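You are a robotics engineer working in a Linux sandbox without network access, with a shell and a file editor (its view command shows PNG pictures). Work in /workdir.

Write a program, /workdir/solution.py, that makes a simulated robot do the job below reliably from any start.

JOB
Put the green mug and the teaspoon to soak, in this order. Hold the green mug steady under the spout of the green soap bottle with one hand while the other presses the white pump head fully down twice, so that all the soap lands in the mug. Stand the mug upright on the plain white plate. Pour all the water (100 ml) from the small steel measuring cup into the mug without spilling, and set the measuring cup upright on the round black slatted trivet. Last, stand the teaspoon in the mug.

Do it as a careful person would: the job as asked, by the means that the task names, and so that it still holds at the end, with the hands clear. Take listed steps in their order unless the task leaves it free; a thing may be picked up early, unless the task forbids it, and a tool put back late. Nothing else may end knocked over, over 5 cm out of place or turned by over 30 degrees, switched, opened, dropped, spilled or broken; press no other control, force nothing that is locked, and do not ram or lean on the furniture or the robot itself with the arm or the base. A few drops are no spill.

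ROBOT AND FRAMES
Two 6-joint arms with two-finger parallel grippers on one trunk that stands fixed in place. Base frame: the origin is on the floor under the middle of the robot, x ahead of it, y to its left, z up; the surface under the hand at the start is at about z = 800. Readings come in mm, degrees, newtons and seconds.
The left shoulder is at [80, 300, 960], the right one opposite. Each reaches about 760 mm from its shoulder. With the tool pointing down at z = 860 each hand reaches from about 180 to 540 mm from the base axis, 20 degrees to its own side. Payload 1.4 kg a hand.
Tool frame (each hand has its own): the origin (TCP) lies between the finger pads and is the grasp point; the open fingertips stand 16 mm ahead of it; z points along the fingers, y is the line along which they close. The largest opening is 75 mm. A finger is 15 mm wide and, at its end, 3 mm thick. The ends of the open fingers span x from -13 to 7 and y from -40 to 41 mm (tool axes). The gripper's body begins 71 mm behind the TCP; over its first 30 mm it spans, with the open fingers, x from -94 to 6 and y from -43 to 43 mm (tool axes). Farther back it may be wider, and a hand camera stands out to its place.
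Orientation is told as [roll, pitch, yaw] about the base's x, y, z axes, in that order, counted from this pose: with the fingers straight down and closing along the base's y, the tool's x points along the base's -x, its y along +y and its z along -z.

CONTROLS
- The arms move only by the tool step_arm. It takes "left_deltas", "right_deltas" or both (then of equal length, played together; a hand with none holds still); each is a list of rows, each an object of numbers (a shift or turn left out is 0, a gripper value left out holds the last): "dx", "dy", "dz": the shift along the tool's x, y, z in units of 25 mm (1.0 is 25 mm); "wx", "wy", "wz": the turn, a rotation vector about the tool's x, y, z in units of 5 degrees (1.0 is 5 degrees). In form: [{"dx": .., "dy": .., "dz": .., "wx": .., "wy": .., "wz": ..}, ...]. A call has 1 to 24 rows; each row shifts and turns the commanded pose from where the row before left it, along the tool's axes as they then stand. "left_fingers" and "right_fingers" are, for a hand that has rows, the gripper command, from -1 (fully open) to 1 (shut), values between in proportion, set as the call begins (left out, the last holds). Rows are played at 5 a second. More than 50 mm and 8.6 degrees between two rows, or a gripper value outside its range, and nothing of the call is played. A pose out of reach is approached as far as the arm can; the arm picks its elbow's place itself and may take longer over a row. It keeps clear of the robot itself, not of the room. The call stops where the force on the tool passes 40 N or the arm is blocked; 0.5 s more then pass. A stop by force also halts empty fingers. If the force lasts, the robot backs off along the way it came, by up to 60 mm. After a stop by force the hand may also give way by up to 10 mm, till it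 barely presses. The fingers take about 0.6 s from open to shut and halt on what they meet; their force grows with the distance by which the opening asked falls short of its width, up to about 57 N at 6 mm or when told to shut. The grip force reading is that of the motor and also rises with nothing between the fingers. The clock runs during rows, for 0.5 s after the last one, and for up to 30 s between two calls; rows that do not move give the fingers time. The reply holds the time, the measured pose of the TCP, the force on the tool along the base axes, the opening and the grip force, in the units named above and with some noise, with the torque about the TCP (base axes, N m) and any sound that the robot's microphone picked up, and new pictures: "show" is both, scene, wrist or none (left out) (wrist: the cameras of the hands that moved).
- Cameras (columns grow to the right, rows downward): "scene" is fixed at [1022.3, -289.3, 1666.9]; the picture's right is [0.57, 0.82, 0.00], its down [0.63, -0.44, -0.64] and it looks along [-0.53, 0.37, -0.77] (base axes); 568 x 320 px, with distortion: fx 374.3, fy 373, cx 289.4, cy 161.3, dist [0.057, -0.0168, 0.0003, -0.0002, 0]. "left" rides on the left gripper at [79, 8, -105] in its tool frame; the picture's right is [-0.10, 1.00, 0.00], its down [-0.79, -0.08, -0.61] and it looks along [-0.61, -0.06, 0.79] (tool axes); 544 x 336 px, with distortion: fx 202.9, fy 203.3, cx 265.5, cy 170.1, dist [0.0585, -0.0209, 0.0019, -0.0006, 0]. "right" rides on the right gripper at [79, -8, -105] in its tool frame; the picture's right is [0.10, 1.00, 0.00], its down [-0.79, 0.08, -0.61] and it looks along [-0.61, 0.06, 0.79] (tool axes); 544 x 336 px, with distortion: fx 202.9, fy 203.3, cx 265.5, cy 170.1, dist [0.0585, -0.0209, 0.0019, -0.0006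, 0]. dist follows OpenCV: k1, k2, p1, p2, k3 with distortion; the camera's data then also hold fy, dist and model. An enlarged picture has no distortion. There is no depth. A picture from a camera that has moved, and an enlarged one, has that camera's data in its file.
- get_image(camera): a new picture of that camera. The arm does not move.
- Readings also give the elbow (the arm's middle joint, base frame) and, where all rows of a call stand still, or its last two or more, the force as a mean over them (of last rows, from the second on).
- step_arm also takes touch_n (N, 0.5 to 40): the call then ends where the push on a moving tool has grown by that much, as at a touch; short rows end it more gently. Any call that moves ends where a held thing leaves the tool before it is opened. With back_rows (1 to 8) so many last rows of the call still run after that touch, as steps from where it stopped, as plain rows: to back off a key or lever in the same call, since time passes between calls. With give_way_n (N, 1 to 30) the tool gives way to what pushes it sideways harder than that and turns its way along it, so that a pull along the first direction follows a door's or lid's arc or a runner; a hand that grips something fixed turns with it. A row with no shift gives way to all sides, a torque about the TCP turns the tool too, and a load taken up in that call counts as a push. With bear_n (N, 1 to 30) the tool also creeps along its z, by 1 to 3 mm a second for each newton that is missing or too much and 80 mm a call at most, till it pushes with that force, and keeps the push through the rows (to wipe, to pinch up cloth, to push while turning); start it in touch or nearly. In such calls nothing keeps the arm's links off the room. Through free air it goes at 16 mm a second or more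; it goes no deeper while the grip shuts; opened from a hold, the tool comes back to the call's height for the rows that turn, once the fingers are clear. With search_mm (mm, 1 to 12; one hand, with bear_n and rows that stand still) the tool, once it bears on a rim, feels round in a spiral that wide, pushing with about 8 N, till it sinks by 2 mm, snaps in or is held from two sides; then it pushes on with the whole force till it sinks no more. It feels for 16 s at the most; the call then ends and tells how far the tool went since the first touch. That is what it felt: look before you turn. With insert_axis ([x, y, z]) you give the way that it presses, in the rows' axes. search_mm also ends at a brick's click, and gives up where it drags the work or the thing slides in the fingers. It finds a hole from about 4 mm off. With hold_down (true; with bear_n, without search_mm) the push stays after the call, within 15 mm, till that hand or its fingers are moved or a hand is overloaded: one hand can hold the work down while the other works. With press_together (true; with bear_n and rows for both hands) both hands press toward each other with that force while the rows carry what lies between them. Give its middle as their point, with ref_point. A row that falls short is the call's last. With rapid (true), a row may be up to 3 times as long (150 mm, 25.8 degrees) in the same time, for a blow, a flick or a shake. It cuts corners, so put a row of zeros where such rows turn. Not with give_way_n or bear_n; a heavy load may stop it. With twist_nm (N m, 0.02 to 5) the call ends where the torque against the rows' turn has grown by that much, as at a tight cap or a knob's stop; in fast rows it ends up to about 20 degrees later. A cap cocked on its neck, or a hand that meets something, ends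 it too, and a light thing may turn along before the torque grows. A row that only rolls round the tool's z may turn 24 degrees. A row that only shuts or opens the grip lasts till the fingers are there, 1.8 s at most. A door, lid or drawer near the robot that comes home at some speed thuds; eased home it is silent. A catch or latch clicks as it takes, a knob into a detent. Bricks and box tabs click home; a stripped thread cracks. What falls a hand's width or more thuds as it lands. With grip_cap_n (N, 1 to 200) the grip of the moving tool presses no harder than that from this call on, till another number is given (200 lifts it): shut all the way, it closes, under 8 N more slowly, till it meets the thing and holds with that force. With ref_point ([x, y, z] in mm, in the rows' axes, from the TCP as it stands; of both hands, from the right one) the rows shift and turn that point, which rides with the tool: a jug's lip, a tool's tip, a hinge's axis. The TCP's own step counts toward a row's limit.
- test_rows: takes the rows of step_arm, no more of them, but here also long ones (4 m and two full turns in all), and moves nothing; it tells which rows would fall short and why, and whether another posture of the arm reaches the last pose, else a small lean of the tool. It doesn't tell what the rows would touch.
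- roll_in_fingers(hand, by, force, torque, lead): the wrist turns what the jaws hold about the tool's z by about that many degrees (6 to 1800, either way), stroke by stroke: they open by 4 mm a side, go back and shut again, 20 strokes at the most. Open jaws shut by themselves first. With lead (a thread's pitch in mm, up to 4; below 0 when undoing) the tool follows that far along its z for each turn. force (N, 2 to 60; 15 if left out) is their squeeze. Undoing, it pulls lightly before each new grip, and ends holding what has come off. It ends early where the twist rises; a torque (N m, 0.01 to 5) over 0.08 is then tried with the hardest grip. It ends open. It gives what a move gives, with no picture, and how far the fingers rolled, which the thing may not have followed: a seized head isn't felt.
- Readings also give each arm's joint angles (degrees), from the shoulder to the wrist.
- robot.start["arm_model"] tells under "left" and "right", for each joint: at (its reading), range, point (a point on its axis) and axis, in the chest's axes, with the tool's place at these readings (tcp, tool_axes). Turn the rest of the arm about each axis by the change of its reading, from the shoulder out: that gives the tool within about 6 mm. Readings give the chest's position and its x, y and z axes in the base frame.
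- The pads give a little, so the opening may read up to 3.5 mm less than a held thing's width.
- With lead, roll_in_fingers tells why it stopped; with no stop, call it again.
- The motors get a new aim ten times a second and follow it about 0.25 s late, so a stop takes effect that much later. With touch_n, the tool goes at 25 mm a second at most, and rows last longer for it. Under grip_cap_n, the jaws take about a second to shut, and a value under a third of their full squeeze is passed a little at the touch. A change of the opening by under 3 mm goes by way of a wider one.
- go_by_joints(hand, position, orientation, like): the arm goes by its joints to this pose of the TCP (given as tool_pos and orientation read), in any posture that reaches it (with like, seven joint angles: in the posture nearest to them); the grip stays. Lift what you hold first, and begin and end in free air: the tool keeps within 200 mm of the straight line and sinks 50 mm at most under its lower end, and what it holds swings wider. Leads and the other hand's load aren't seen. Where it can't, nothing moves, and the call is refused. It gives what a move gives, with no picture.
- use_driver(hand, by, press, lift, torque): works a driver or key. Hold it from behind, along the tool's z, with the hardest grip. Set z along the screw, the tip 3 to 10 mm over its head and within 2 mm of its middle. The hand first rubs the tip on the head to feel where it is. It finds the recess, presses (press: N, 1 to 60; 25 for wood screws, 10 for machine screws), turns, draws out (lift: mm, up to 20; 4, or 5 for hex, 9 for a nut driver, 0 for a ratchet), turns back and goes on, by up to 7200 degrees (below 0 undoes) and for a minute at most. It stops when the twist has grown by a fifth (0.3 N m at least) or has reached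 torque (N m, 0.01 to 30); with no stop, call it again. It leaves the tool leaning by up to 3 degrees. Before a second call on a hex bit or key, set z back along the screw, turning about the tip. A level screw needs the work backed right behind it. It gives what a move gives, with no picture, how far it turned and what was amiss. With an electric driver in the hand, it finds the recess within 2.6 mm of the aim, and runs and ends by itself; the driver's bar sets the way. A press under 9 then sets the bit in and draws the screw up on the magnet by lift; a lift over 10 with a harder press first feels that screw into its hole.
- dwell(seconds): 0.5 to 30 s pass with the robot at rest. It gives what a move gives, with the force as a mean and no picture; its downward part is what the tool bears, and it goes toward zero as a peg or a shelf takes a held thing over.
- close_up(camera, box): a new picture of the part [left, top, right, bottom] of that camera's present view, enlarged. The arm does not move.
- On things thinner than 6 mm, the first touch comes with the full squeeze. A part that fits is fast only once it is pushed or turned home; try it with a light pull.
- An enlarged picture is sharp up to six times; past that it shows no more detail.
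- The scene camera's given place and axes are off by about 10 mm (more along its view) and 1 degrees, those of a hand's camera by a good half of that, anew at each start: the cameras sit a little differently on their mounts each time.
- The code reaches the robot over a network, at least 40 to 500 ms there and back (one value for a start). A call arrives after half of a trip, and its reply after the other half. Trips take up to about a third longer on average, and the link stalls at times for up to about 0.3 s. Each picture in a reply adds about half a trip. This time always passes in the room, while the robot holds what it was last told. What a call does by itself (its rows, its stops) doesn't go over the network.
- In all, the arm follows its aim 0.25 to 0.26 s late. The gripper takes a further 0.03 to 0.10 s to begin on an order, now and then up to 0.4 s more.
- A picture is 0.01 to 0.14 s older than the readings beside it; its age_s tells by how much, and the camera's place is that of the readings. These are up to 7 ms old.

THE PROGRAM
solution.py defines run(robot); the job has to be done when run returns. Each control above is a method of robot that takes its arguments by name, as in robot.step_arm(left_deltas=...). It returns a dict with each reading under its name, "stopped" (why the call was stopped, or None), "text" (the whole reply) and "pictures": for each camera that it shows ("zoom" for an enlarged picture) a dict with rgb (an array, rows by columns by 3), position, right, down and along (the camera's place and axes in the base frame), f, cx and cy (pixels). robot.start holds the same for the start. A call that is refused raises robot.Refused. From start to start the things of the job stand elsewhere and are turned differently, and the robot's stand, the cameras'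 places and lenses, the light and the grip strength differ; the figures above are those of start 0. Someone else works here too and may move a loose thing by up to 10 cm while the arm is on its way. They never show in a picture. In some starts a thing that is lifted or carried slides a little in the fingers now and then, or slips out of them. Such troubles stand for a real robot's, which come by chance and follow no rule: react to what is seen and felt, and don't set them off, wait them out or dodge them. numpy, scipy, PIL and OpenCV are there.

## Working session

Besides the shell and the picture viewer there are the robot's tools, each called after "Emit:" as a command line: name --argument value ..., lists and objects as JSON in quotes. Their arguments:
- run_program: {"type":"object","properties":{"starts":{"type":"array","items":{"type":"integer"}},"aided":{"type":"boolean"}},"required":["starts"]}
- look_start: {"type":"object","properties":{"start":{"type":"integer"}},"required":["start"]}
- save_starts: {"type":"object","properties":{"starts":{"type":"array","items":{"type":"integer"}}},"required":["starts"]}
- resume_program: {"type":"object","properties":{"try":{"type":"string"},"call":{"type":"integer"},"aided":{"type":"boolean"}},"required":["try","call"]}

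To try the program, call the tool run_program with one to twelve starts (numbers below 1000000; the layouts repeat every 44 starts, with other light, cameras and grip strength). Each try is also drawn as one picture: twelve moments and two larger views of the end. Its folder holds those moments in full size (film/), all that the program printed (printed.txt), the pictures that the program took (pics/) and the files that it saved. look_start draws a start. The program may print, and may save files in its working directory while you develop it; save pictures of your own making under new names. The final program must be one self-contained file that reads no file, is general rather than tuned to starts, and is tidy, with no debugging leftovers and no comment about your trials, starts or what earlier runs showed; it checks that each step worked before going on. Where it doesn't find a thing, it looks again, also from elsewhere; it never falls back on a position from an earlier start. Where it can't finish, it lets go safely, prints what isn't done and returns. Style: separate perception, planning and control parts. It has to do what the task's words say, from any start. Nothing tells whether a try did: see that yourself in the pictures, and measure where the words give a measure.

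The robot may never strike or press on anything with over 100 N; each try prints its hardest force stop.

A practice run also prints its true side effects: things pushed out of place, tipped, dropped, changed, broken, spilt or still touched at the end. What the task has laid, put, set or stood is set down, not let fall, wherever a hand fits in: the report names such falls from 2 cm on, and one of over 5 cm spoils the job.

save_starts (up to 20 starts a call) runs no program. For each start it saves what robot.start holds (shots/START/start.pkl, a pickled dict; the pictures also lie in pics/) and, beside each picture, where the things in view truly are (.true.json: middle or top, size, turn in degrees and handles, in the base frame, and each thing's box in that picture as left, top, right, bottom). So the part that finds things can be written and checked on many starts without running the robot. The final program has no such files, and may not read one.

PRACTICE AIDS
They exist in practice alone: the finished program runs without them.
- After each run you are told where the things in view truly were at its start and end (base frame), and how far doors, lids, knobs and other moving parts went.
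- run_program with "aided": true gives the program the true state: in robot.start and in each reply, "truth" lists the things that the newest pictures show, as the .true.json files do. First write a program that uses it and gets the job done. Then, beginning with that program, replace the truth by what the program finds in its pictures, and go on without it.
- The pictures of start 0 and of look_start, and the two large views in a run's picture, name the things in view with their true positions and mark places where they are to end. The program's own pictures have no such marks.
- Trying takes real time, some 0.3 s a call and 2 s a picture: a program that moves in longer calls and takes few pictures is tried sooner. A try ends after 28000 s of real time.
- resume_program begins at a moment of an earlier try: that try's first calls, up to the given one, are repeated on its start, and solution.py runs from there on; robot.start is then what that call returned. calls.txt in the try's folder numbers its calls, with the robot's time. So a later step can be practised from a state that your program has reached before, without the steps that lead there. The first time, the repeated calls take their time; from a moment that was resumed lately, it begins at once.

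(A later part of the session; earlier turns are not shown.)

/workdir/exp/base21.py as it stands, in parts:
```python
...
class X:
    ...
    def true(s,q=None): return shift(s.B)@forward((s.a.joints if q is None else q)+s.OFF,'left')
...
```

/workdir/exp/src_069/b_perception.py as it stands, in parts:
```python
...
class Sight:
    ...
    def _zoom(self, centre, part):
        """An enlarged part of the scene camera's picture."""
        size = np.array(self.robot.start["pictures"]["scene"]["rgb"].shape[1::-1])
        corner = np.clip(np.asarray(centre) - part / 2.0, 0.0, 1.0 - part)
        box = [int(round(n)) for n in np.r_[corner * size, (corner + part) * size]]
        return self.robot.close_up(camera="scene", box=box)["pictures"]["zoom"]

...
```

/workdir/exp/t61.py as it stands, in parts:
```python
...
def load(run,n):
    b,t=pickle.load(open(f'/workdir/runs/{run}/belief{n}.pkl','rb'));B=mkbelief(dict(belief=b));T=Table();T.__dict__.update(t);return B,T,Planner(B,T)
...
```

View /workdir/runs/069_start286/film.png

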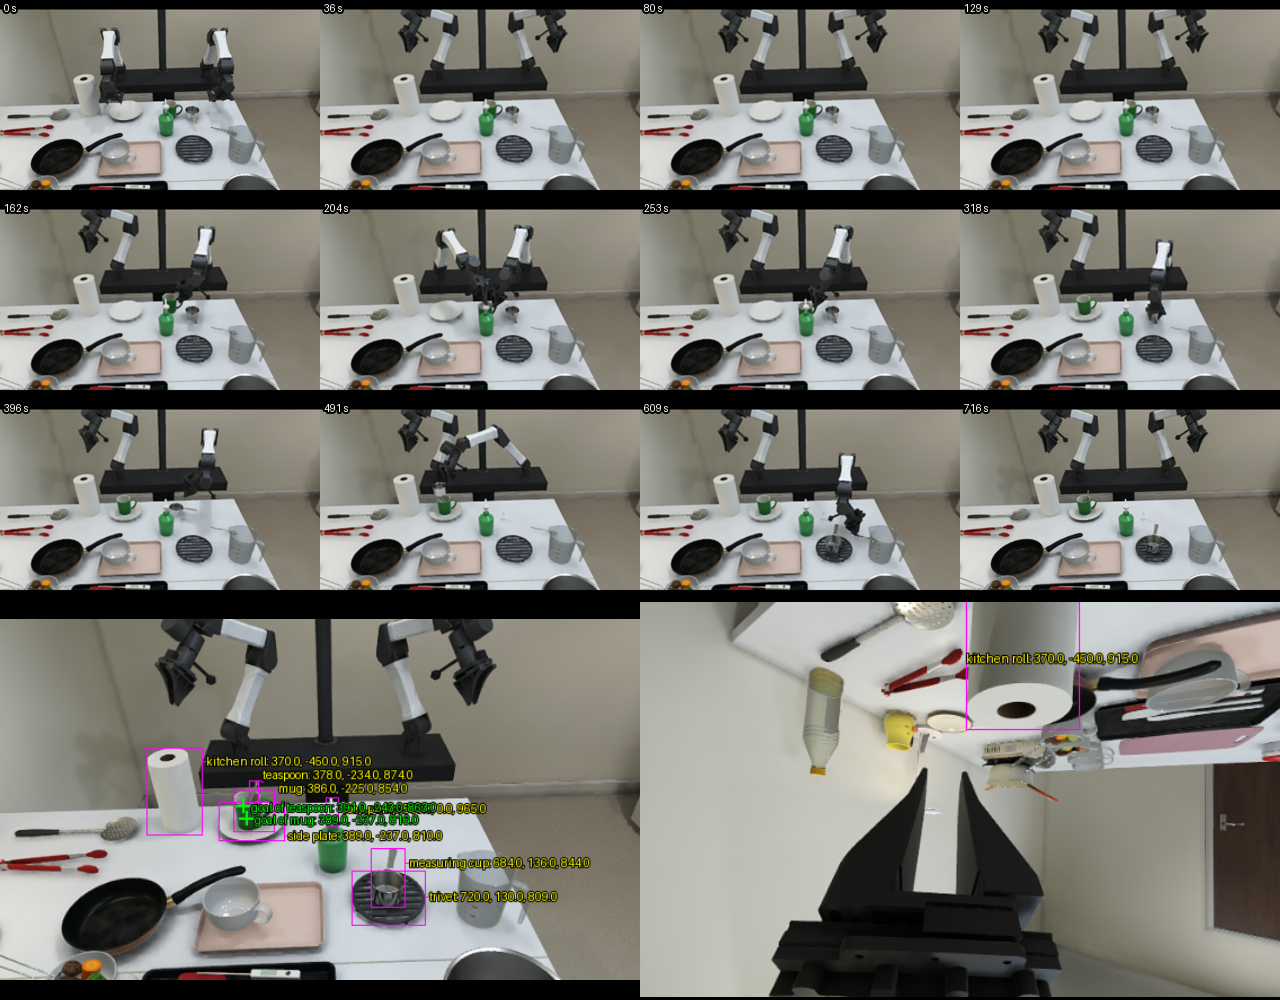

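View /workdir/runs/069_start290/film.png

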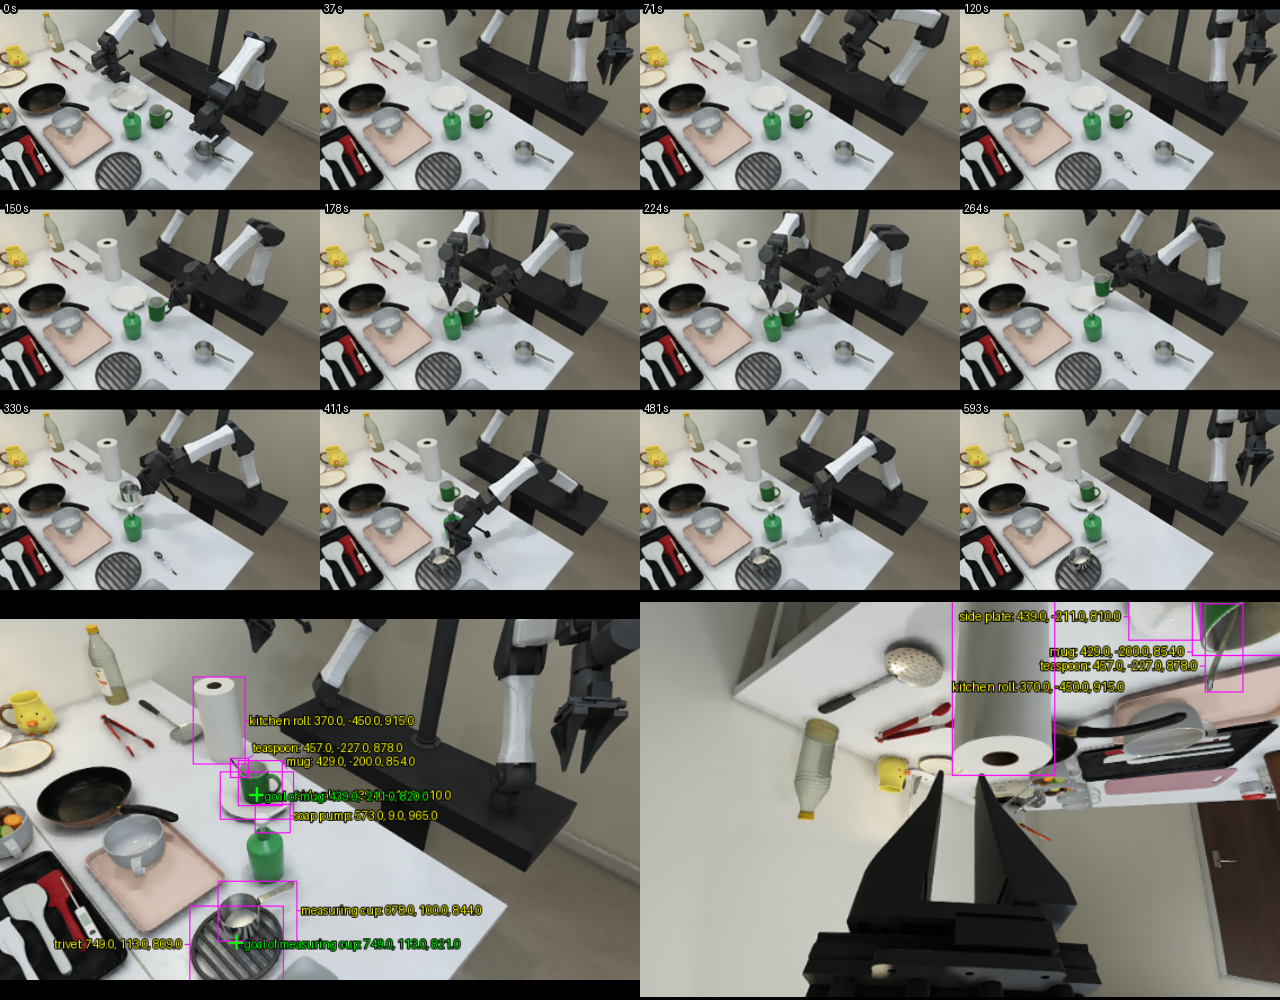

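View /workdir/runs/069_start284/film.png

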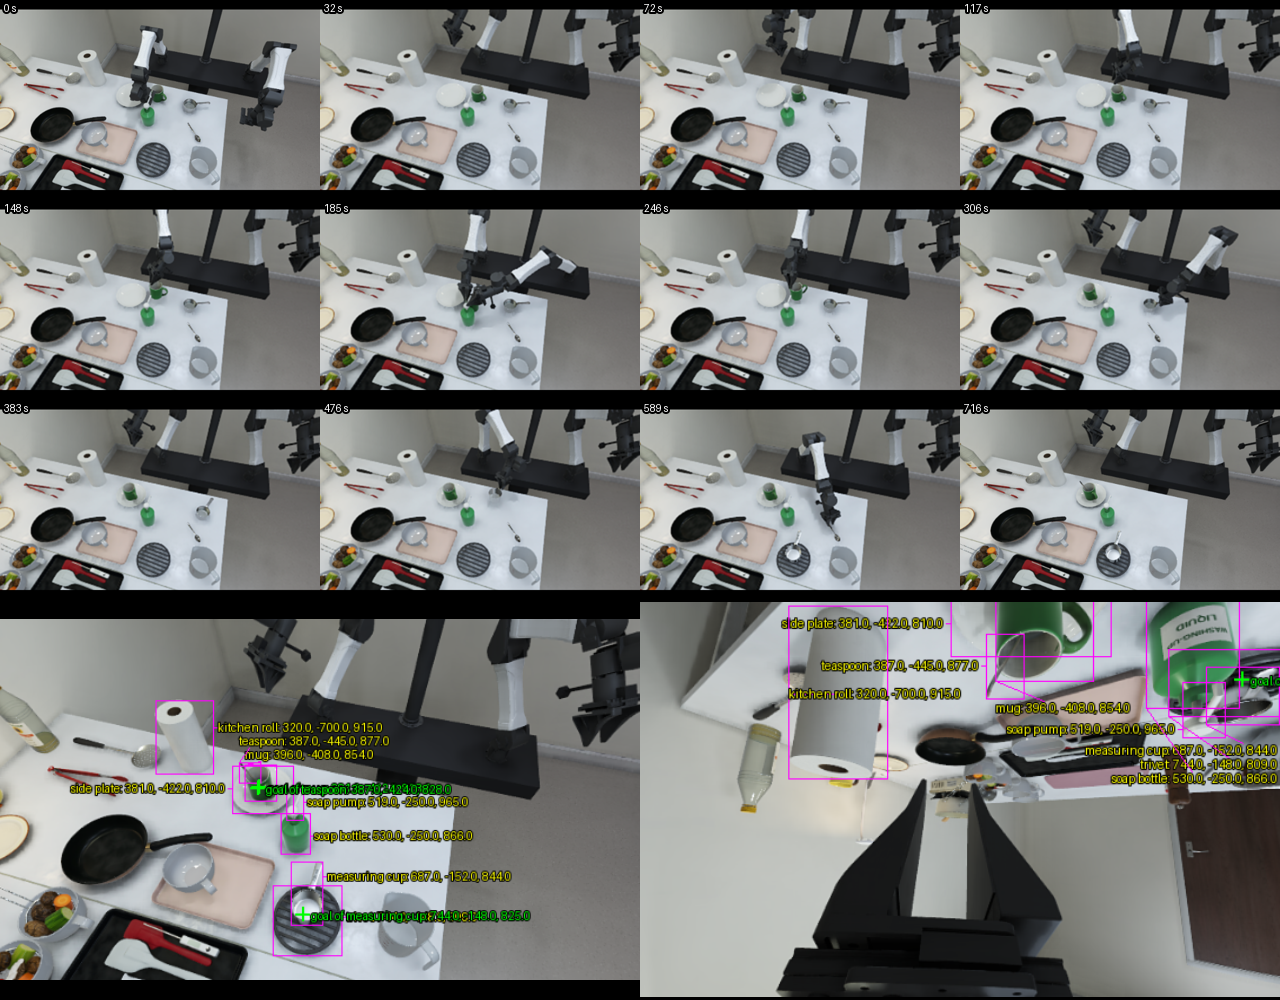

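```bash
cd /workdir; cat > exp/ends69.py <<'E'
import glob,json,sys,numpy as np
from PIL import Image,ImageDraw
def crop(run,pt,half=190):
    fs=sorted(glob.glob(f'runs/{run}/pics/*_zoom.png'),key=lambda s:int(s.split('/')[-1].split('_')[0]))[-9:]
    best=None
    for f in fs:
        p=json.load(open(f[:-4]+'.json'));im=Image.open(f).convert('RGB');d=np.array(pt)-p['position']
        z=d@p['along'];u=p['cx']+p['f']*(d@p['right'])/z;v=p['cy']+p['f']*(d@p['down'])/z
        m=min(u/1.7,(im.width-u)/1.7,v,im.height-v)
        if best is None or m>best[0]: best=(m,im)
    im=best[1].resize((568,320));ImageDraw.Draw(im).text((4,4),run,fill=(255,0,0));return im
runs=[('069_start284',(380,20,800)),('069_start286',(490,140,800)),('069_start290',(510,20,800)),('069_start285',(440,20,800))]
W=Image.new('RGB',(1136,640))
for i,(r,p) in enumerate(runs): W.paste(crop(r,p),(568*(i%2),320*(i//2)))
W.save('view/a.png')
W=Image.new('RGB',(1704,1280))
for i,s in enumerate(range(284,296)):
    f=sorted(glob.glob(f'runs/069_start{s}/film/*.png'))[-1];im=Image.open(f).convert('RGB').resize((568,320));ImageDraw.Draw(im).text((4,4),str(s),fill=(255,0,0));W.paste(im,(568*(i%3),320*(i//3)))
W.save('view/b.png')
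E
python3 exp/ends69.py; awk '$2>170 && $2<262' runs/069_start290/calls.txt | awk '{printf "%s:%s:%s ",$1,$2,substr($4,1,5)}'; echo
```

```text
119:171.5:step_ 120:171.6:test_ 121:173.0:step_ 122:173.1:test_ 123:174.1:step_ 124:175.2:dwell 125:175.3:get_i 126:175.8:close 127:176.2:test_ 128:177.9:step_ 129:179.0:dwell 130:179.1:get_i 131:179.4:close 132:179.9:test_ 133:180.0:test_ 134:182.0:step_ 135:182.1:test_ 136:183.9:step_ 137:184.0:test_ 138:186.9:step_ 139:187.8:go_by 140:188.6:go_by 141:190.8:step_ 142:191.1:test_ 143:192.9:step_ 144:193.0:test_ 145:195.0:step_ 146:195.8:test_ 147:200.2:step_ 148:200.3:test_ 149:201.9:step_ 150:203.0:dwell 151:203.1:get_i 152:203.5:close 153:204.5:test_ 154:206.5:step_ 155:206.6:test_ 156:207.6:step_ 157:208.7:dwell 158:208.7:get_i 159:209.1:close 160:212.0:step_ 161:212.1:test_ 162:216.9:step_ 163:218.0:dwell 164:218.1:get_i 165:218.5:close 166:219.0:test_ 167:220.6:step_ 168:221.7:dwell 169:221.8:get_i 170:222.3:close 171:222.7:test_ 172:224.3:step_ 173:224.4:test_ 174:225.8:step_ 175:226.8:dwell 176:226.9:get_i 177:227.3:close 178:228.7:dwell 179:228.8:get_i 180:229.1:close 181:229.7:test_ 182:231.2:step_ 183:232.3:dwell 184:232.4:get_i 185:232.7:close 186:233.1:test_ 187:233.2:test_ 188:235.6:step_ 189:235.7:test_ 190:237.5:step_ 191:237.6:test_ 192:243.0:step_ 193:243.1:test_ 194:244.7:step_ 195:244.8:test_ 196:246.8:step_ 197:250.4:dwell 198:250.5:test_ 199:255.3:step_ 200:255.4:test_ 201:257.2:step_ 202:257.4:test_ 203:260.2:step_ 204:260.3:test_ 
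```

View /workdir/view/a.png

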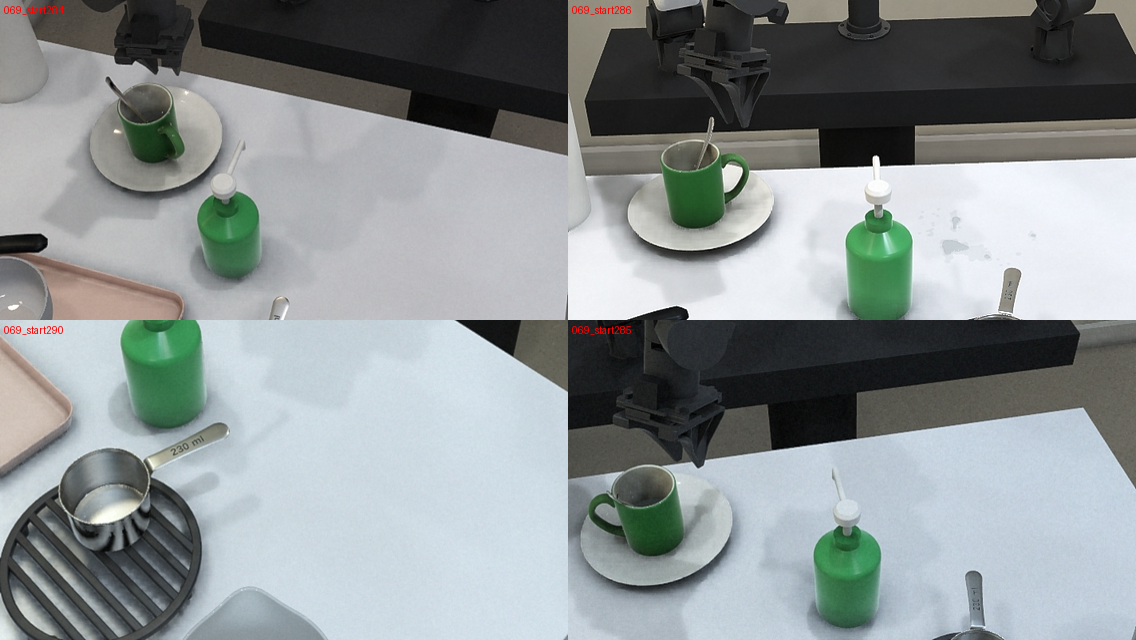

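View /workdir/view/b.png

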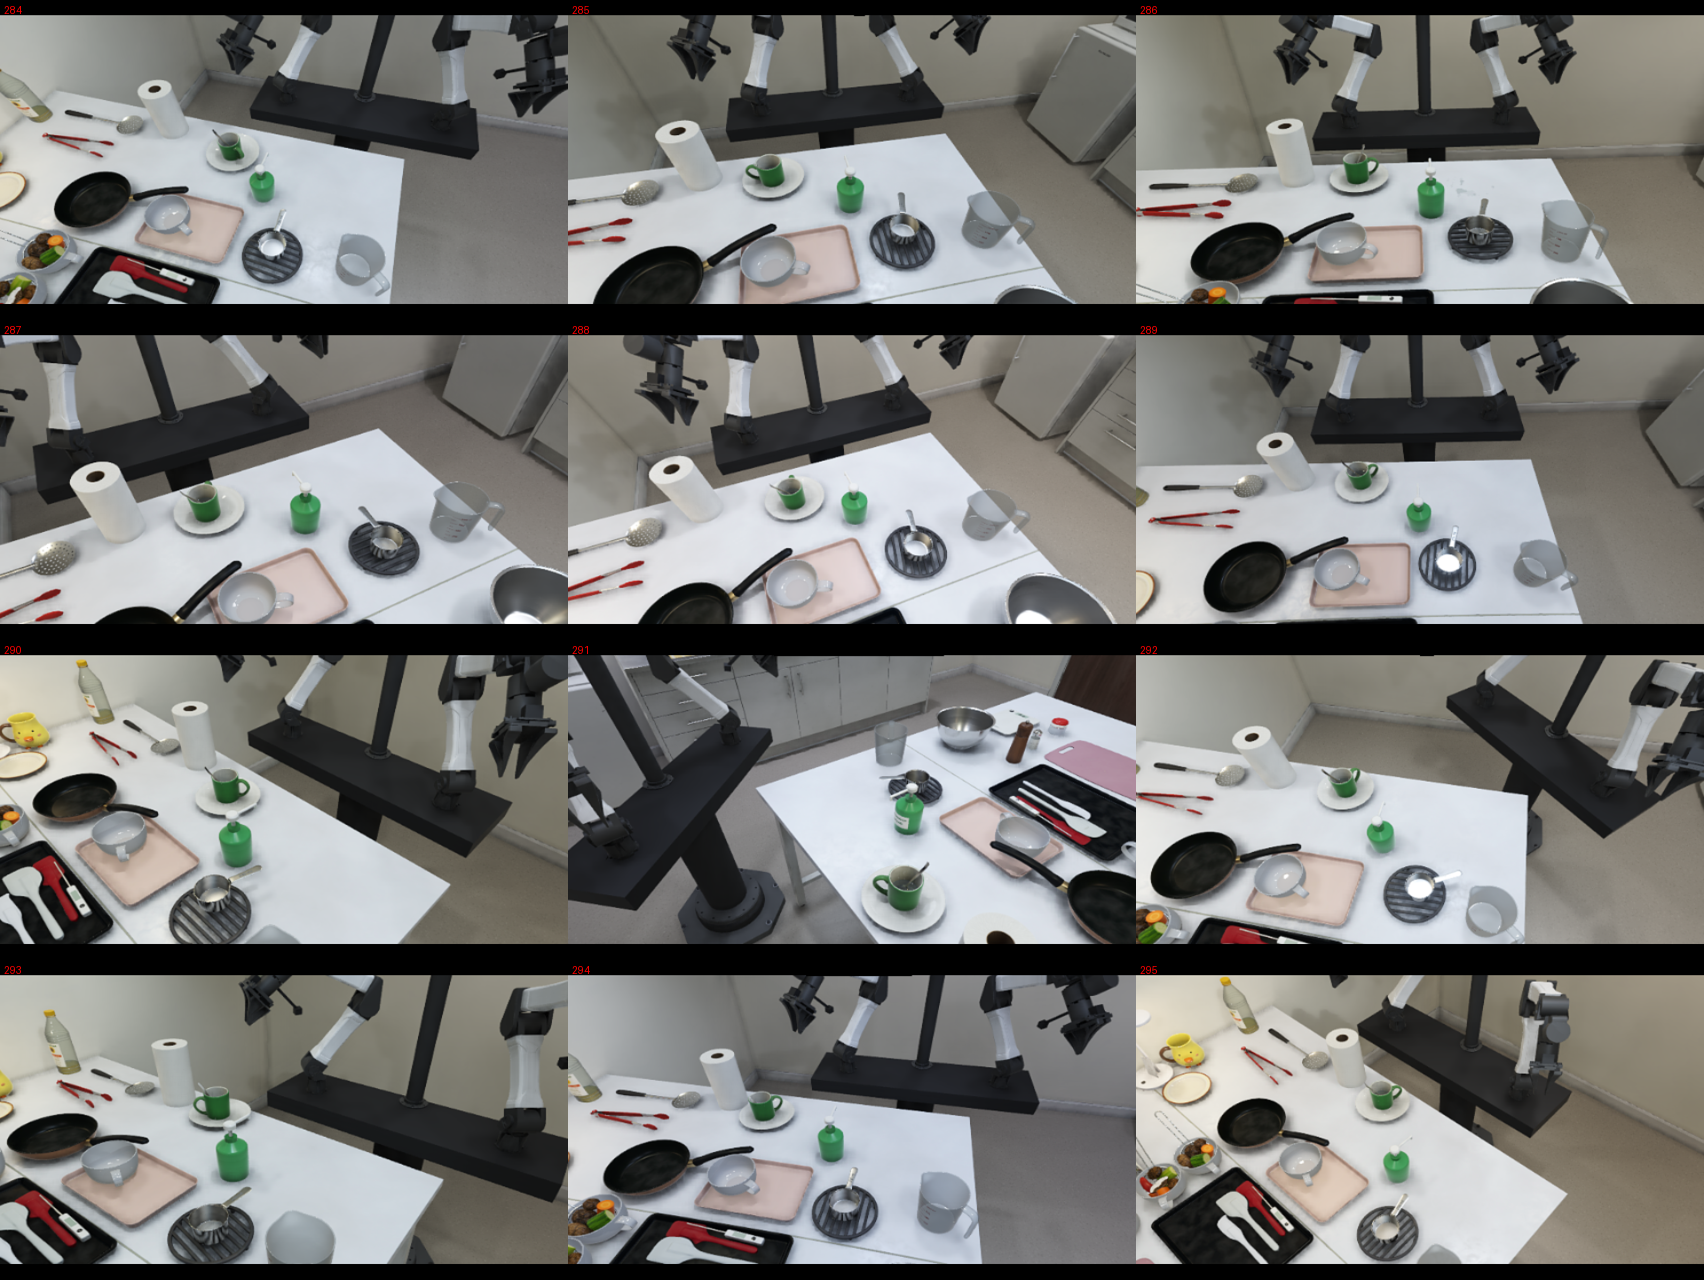

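```bash
cd /workdir; cat > solution.py <<'E'
def run(robot):
    r = robot.get_image(camera="scene")
    for t in list(r.get("truth") or ()):
        if t["name"] in ("mug", "measuring cup", "soap bottle", "soap pump"):
            print({k: v for k, v in t.items() if k not in ("box", "size", "handles")})
E
```

```text
(no output)
```

Emit:
resume_program --try "069_start290" --call 204 --aided true

```text
start 290: the program ran to its end; ended at 260 s after 1 calls; force stops 1, the hardest at 40 N; side effects: stored mug is still touched; picture: runs/070_start290/film.png
truly, at the start (base frame, mm): mug middle [441.0, 42.0, 847.0], turned 141.0 degrees; soap pump middle [569.0, 0.0, 965.0], slid to -0.0 (shut 0.0, open 13.0); side plate middle [439.0, -211.0, 810.0], turned -1.0 degrees; measuring cup middle [439.0, 345.0, 826.0], turned 102.0 degrees; trivet middle [749.0, 113.0, 809.0], turned 90.0 degrees; teaspoon middle [590.0, 216.0, 807.0], turned -96.0 degrees; kitchen roll middle [370.0, -450.0, 915.0], turned 90.0 degrees; soap bottle middle [580.0, 0.0, 866.0], turned 0.0 degrees; plastic cup middle [773.0, -224.0, 841.0], turned 65.0 degrees; measuring jug middle [780.0, 350.0, 872.0], turned 50.0 degrees; small tray middle [767.0, -174.0, 810.0], turned 90.0 degrees; frying pan middle [736.0, -416.0, 840.0], turned 109.0 degrees
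truly, at the end (base frame, mm): mug middle [350.0, -70.0, 903.0], turned 114.0 degrees; soap pump middle [573.0, 9.0, 965.0], slid to -0.0 (shut 0.0, open 13.0); side plate middle [439.0, -211.0, 810.0], turned -1.0 degrees; measuring cup middle [439.0, 345.0, 826.0], turned 102.0 degrees; trivet middle [749.0, 113.0, 809.0], turned 90.0 degrees; teaspoon middle [590.0, 216.0, 807.0], turned -96.0 degrees; kitchen roll middle [370.0, -450.0, 915.0], turned 90.0 degrees; soap bottle middle [584.0, 9.0, 866.0], turned -3.0 degrees
truly, parts that move: soap pump slides from 0 (shut) to 13 (open) mm: -0 at the start, -0 to 2.8 on the way, -0 at the end
{'name': 'mug', 'centre': [350.0, -70.0, 903.0], 'yaw': 114.0, 'tilt': 1, 'foot_top_z': [854.0, 951.0]}
{'name': 'soap pump', 'centre': [573.0, 9.0, 965.0], 'moves': 'slides', 'axis': [0.0, 0.0, -1.0], 'now': -0.0, 'shut_open': [0.0, 13.0]}
{'name': 'measuring cup', 'centre': [439.0, 345.0, 826.0], 'yaw': 102.0, 'tilt': 0, 'foot_top_z': [800.0, 852.0]}
{'name': 'soap bottle', 'centre': [584.0, 9.0, 866.0], 'yaw': -3.0, 'tilt': 0, 'foot_top_z': [800.0, 932.0]}
```

```bash
cd /workdir; cp solution.py exp/probe_truth.py; cp exp/final_069.py solution.py; python3 -c "
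import json,glob
for t in (lambda d:d if isinstance(d,list) else list(d.values())[0])(json.load(open(sorted(glob.glob('shots/*/pics/*scene.true.json'))[0]))):
    if t['name'] in('mug','measuring cup','soap bottle'): print(t)
"
```

```text
  File "<string>", line 3, in <module>
    for t in (lambda d:d if isinstance(d,list) else list(d.values())[0])(json.load(open(sorted(glob.glob('shots/*/pics/*scene.true.json'))[0]))):
             ~~~~~~~~~~~~~~~~~~~~~~~~~~~~~~~~~~~~~~~~~~~~~~~~~~~~~~~~~~~^^^^^^^^^^^^^^^^^^^^^^^^^^^^^^^^^^^^^^^^^^^^^^^^^^^^^^^^^^^^^^^^^^^^^^^^
TypeError: 'float' object is not iterable
```

```bash
cd /workdir; cmp solution.py runs/069_start295/solution.py && echo "identical to the file tried in run 069"; python3 -m py_compile solution.py && echo compiles; grep -n -i "dev-only\|pickle\|open(\|truth\|start [0-9]" solution.py | head
```

```text
identical to the file tried in run 069
compiles
```

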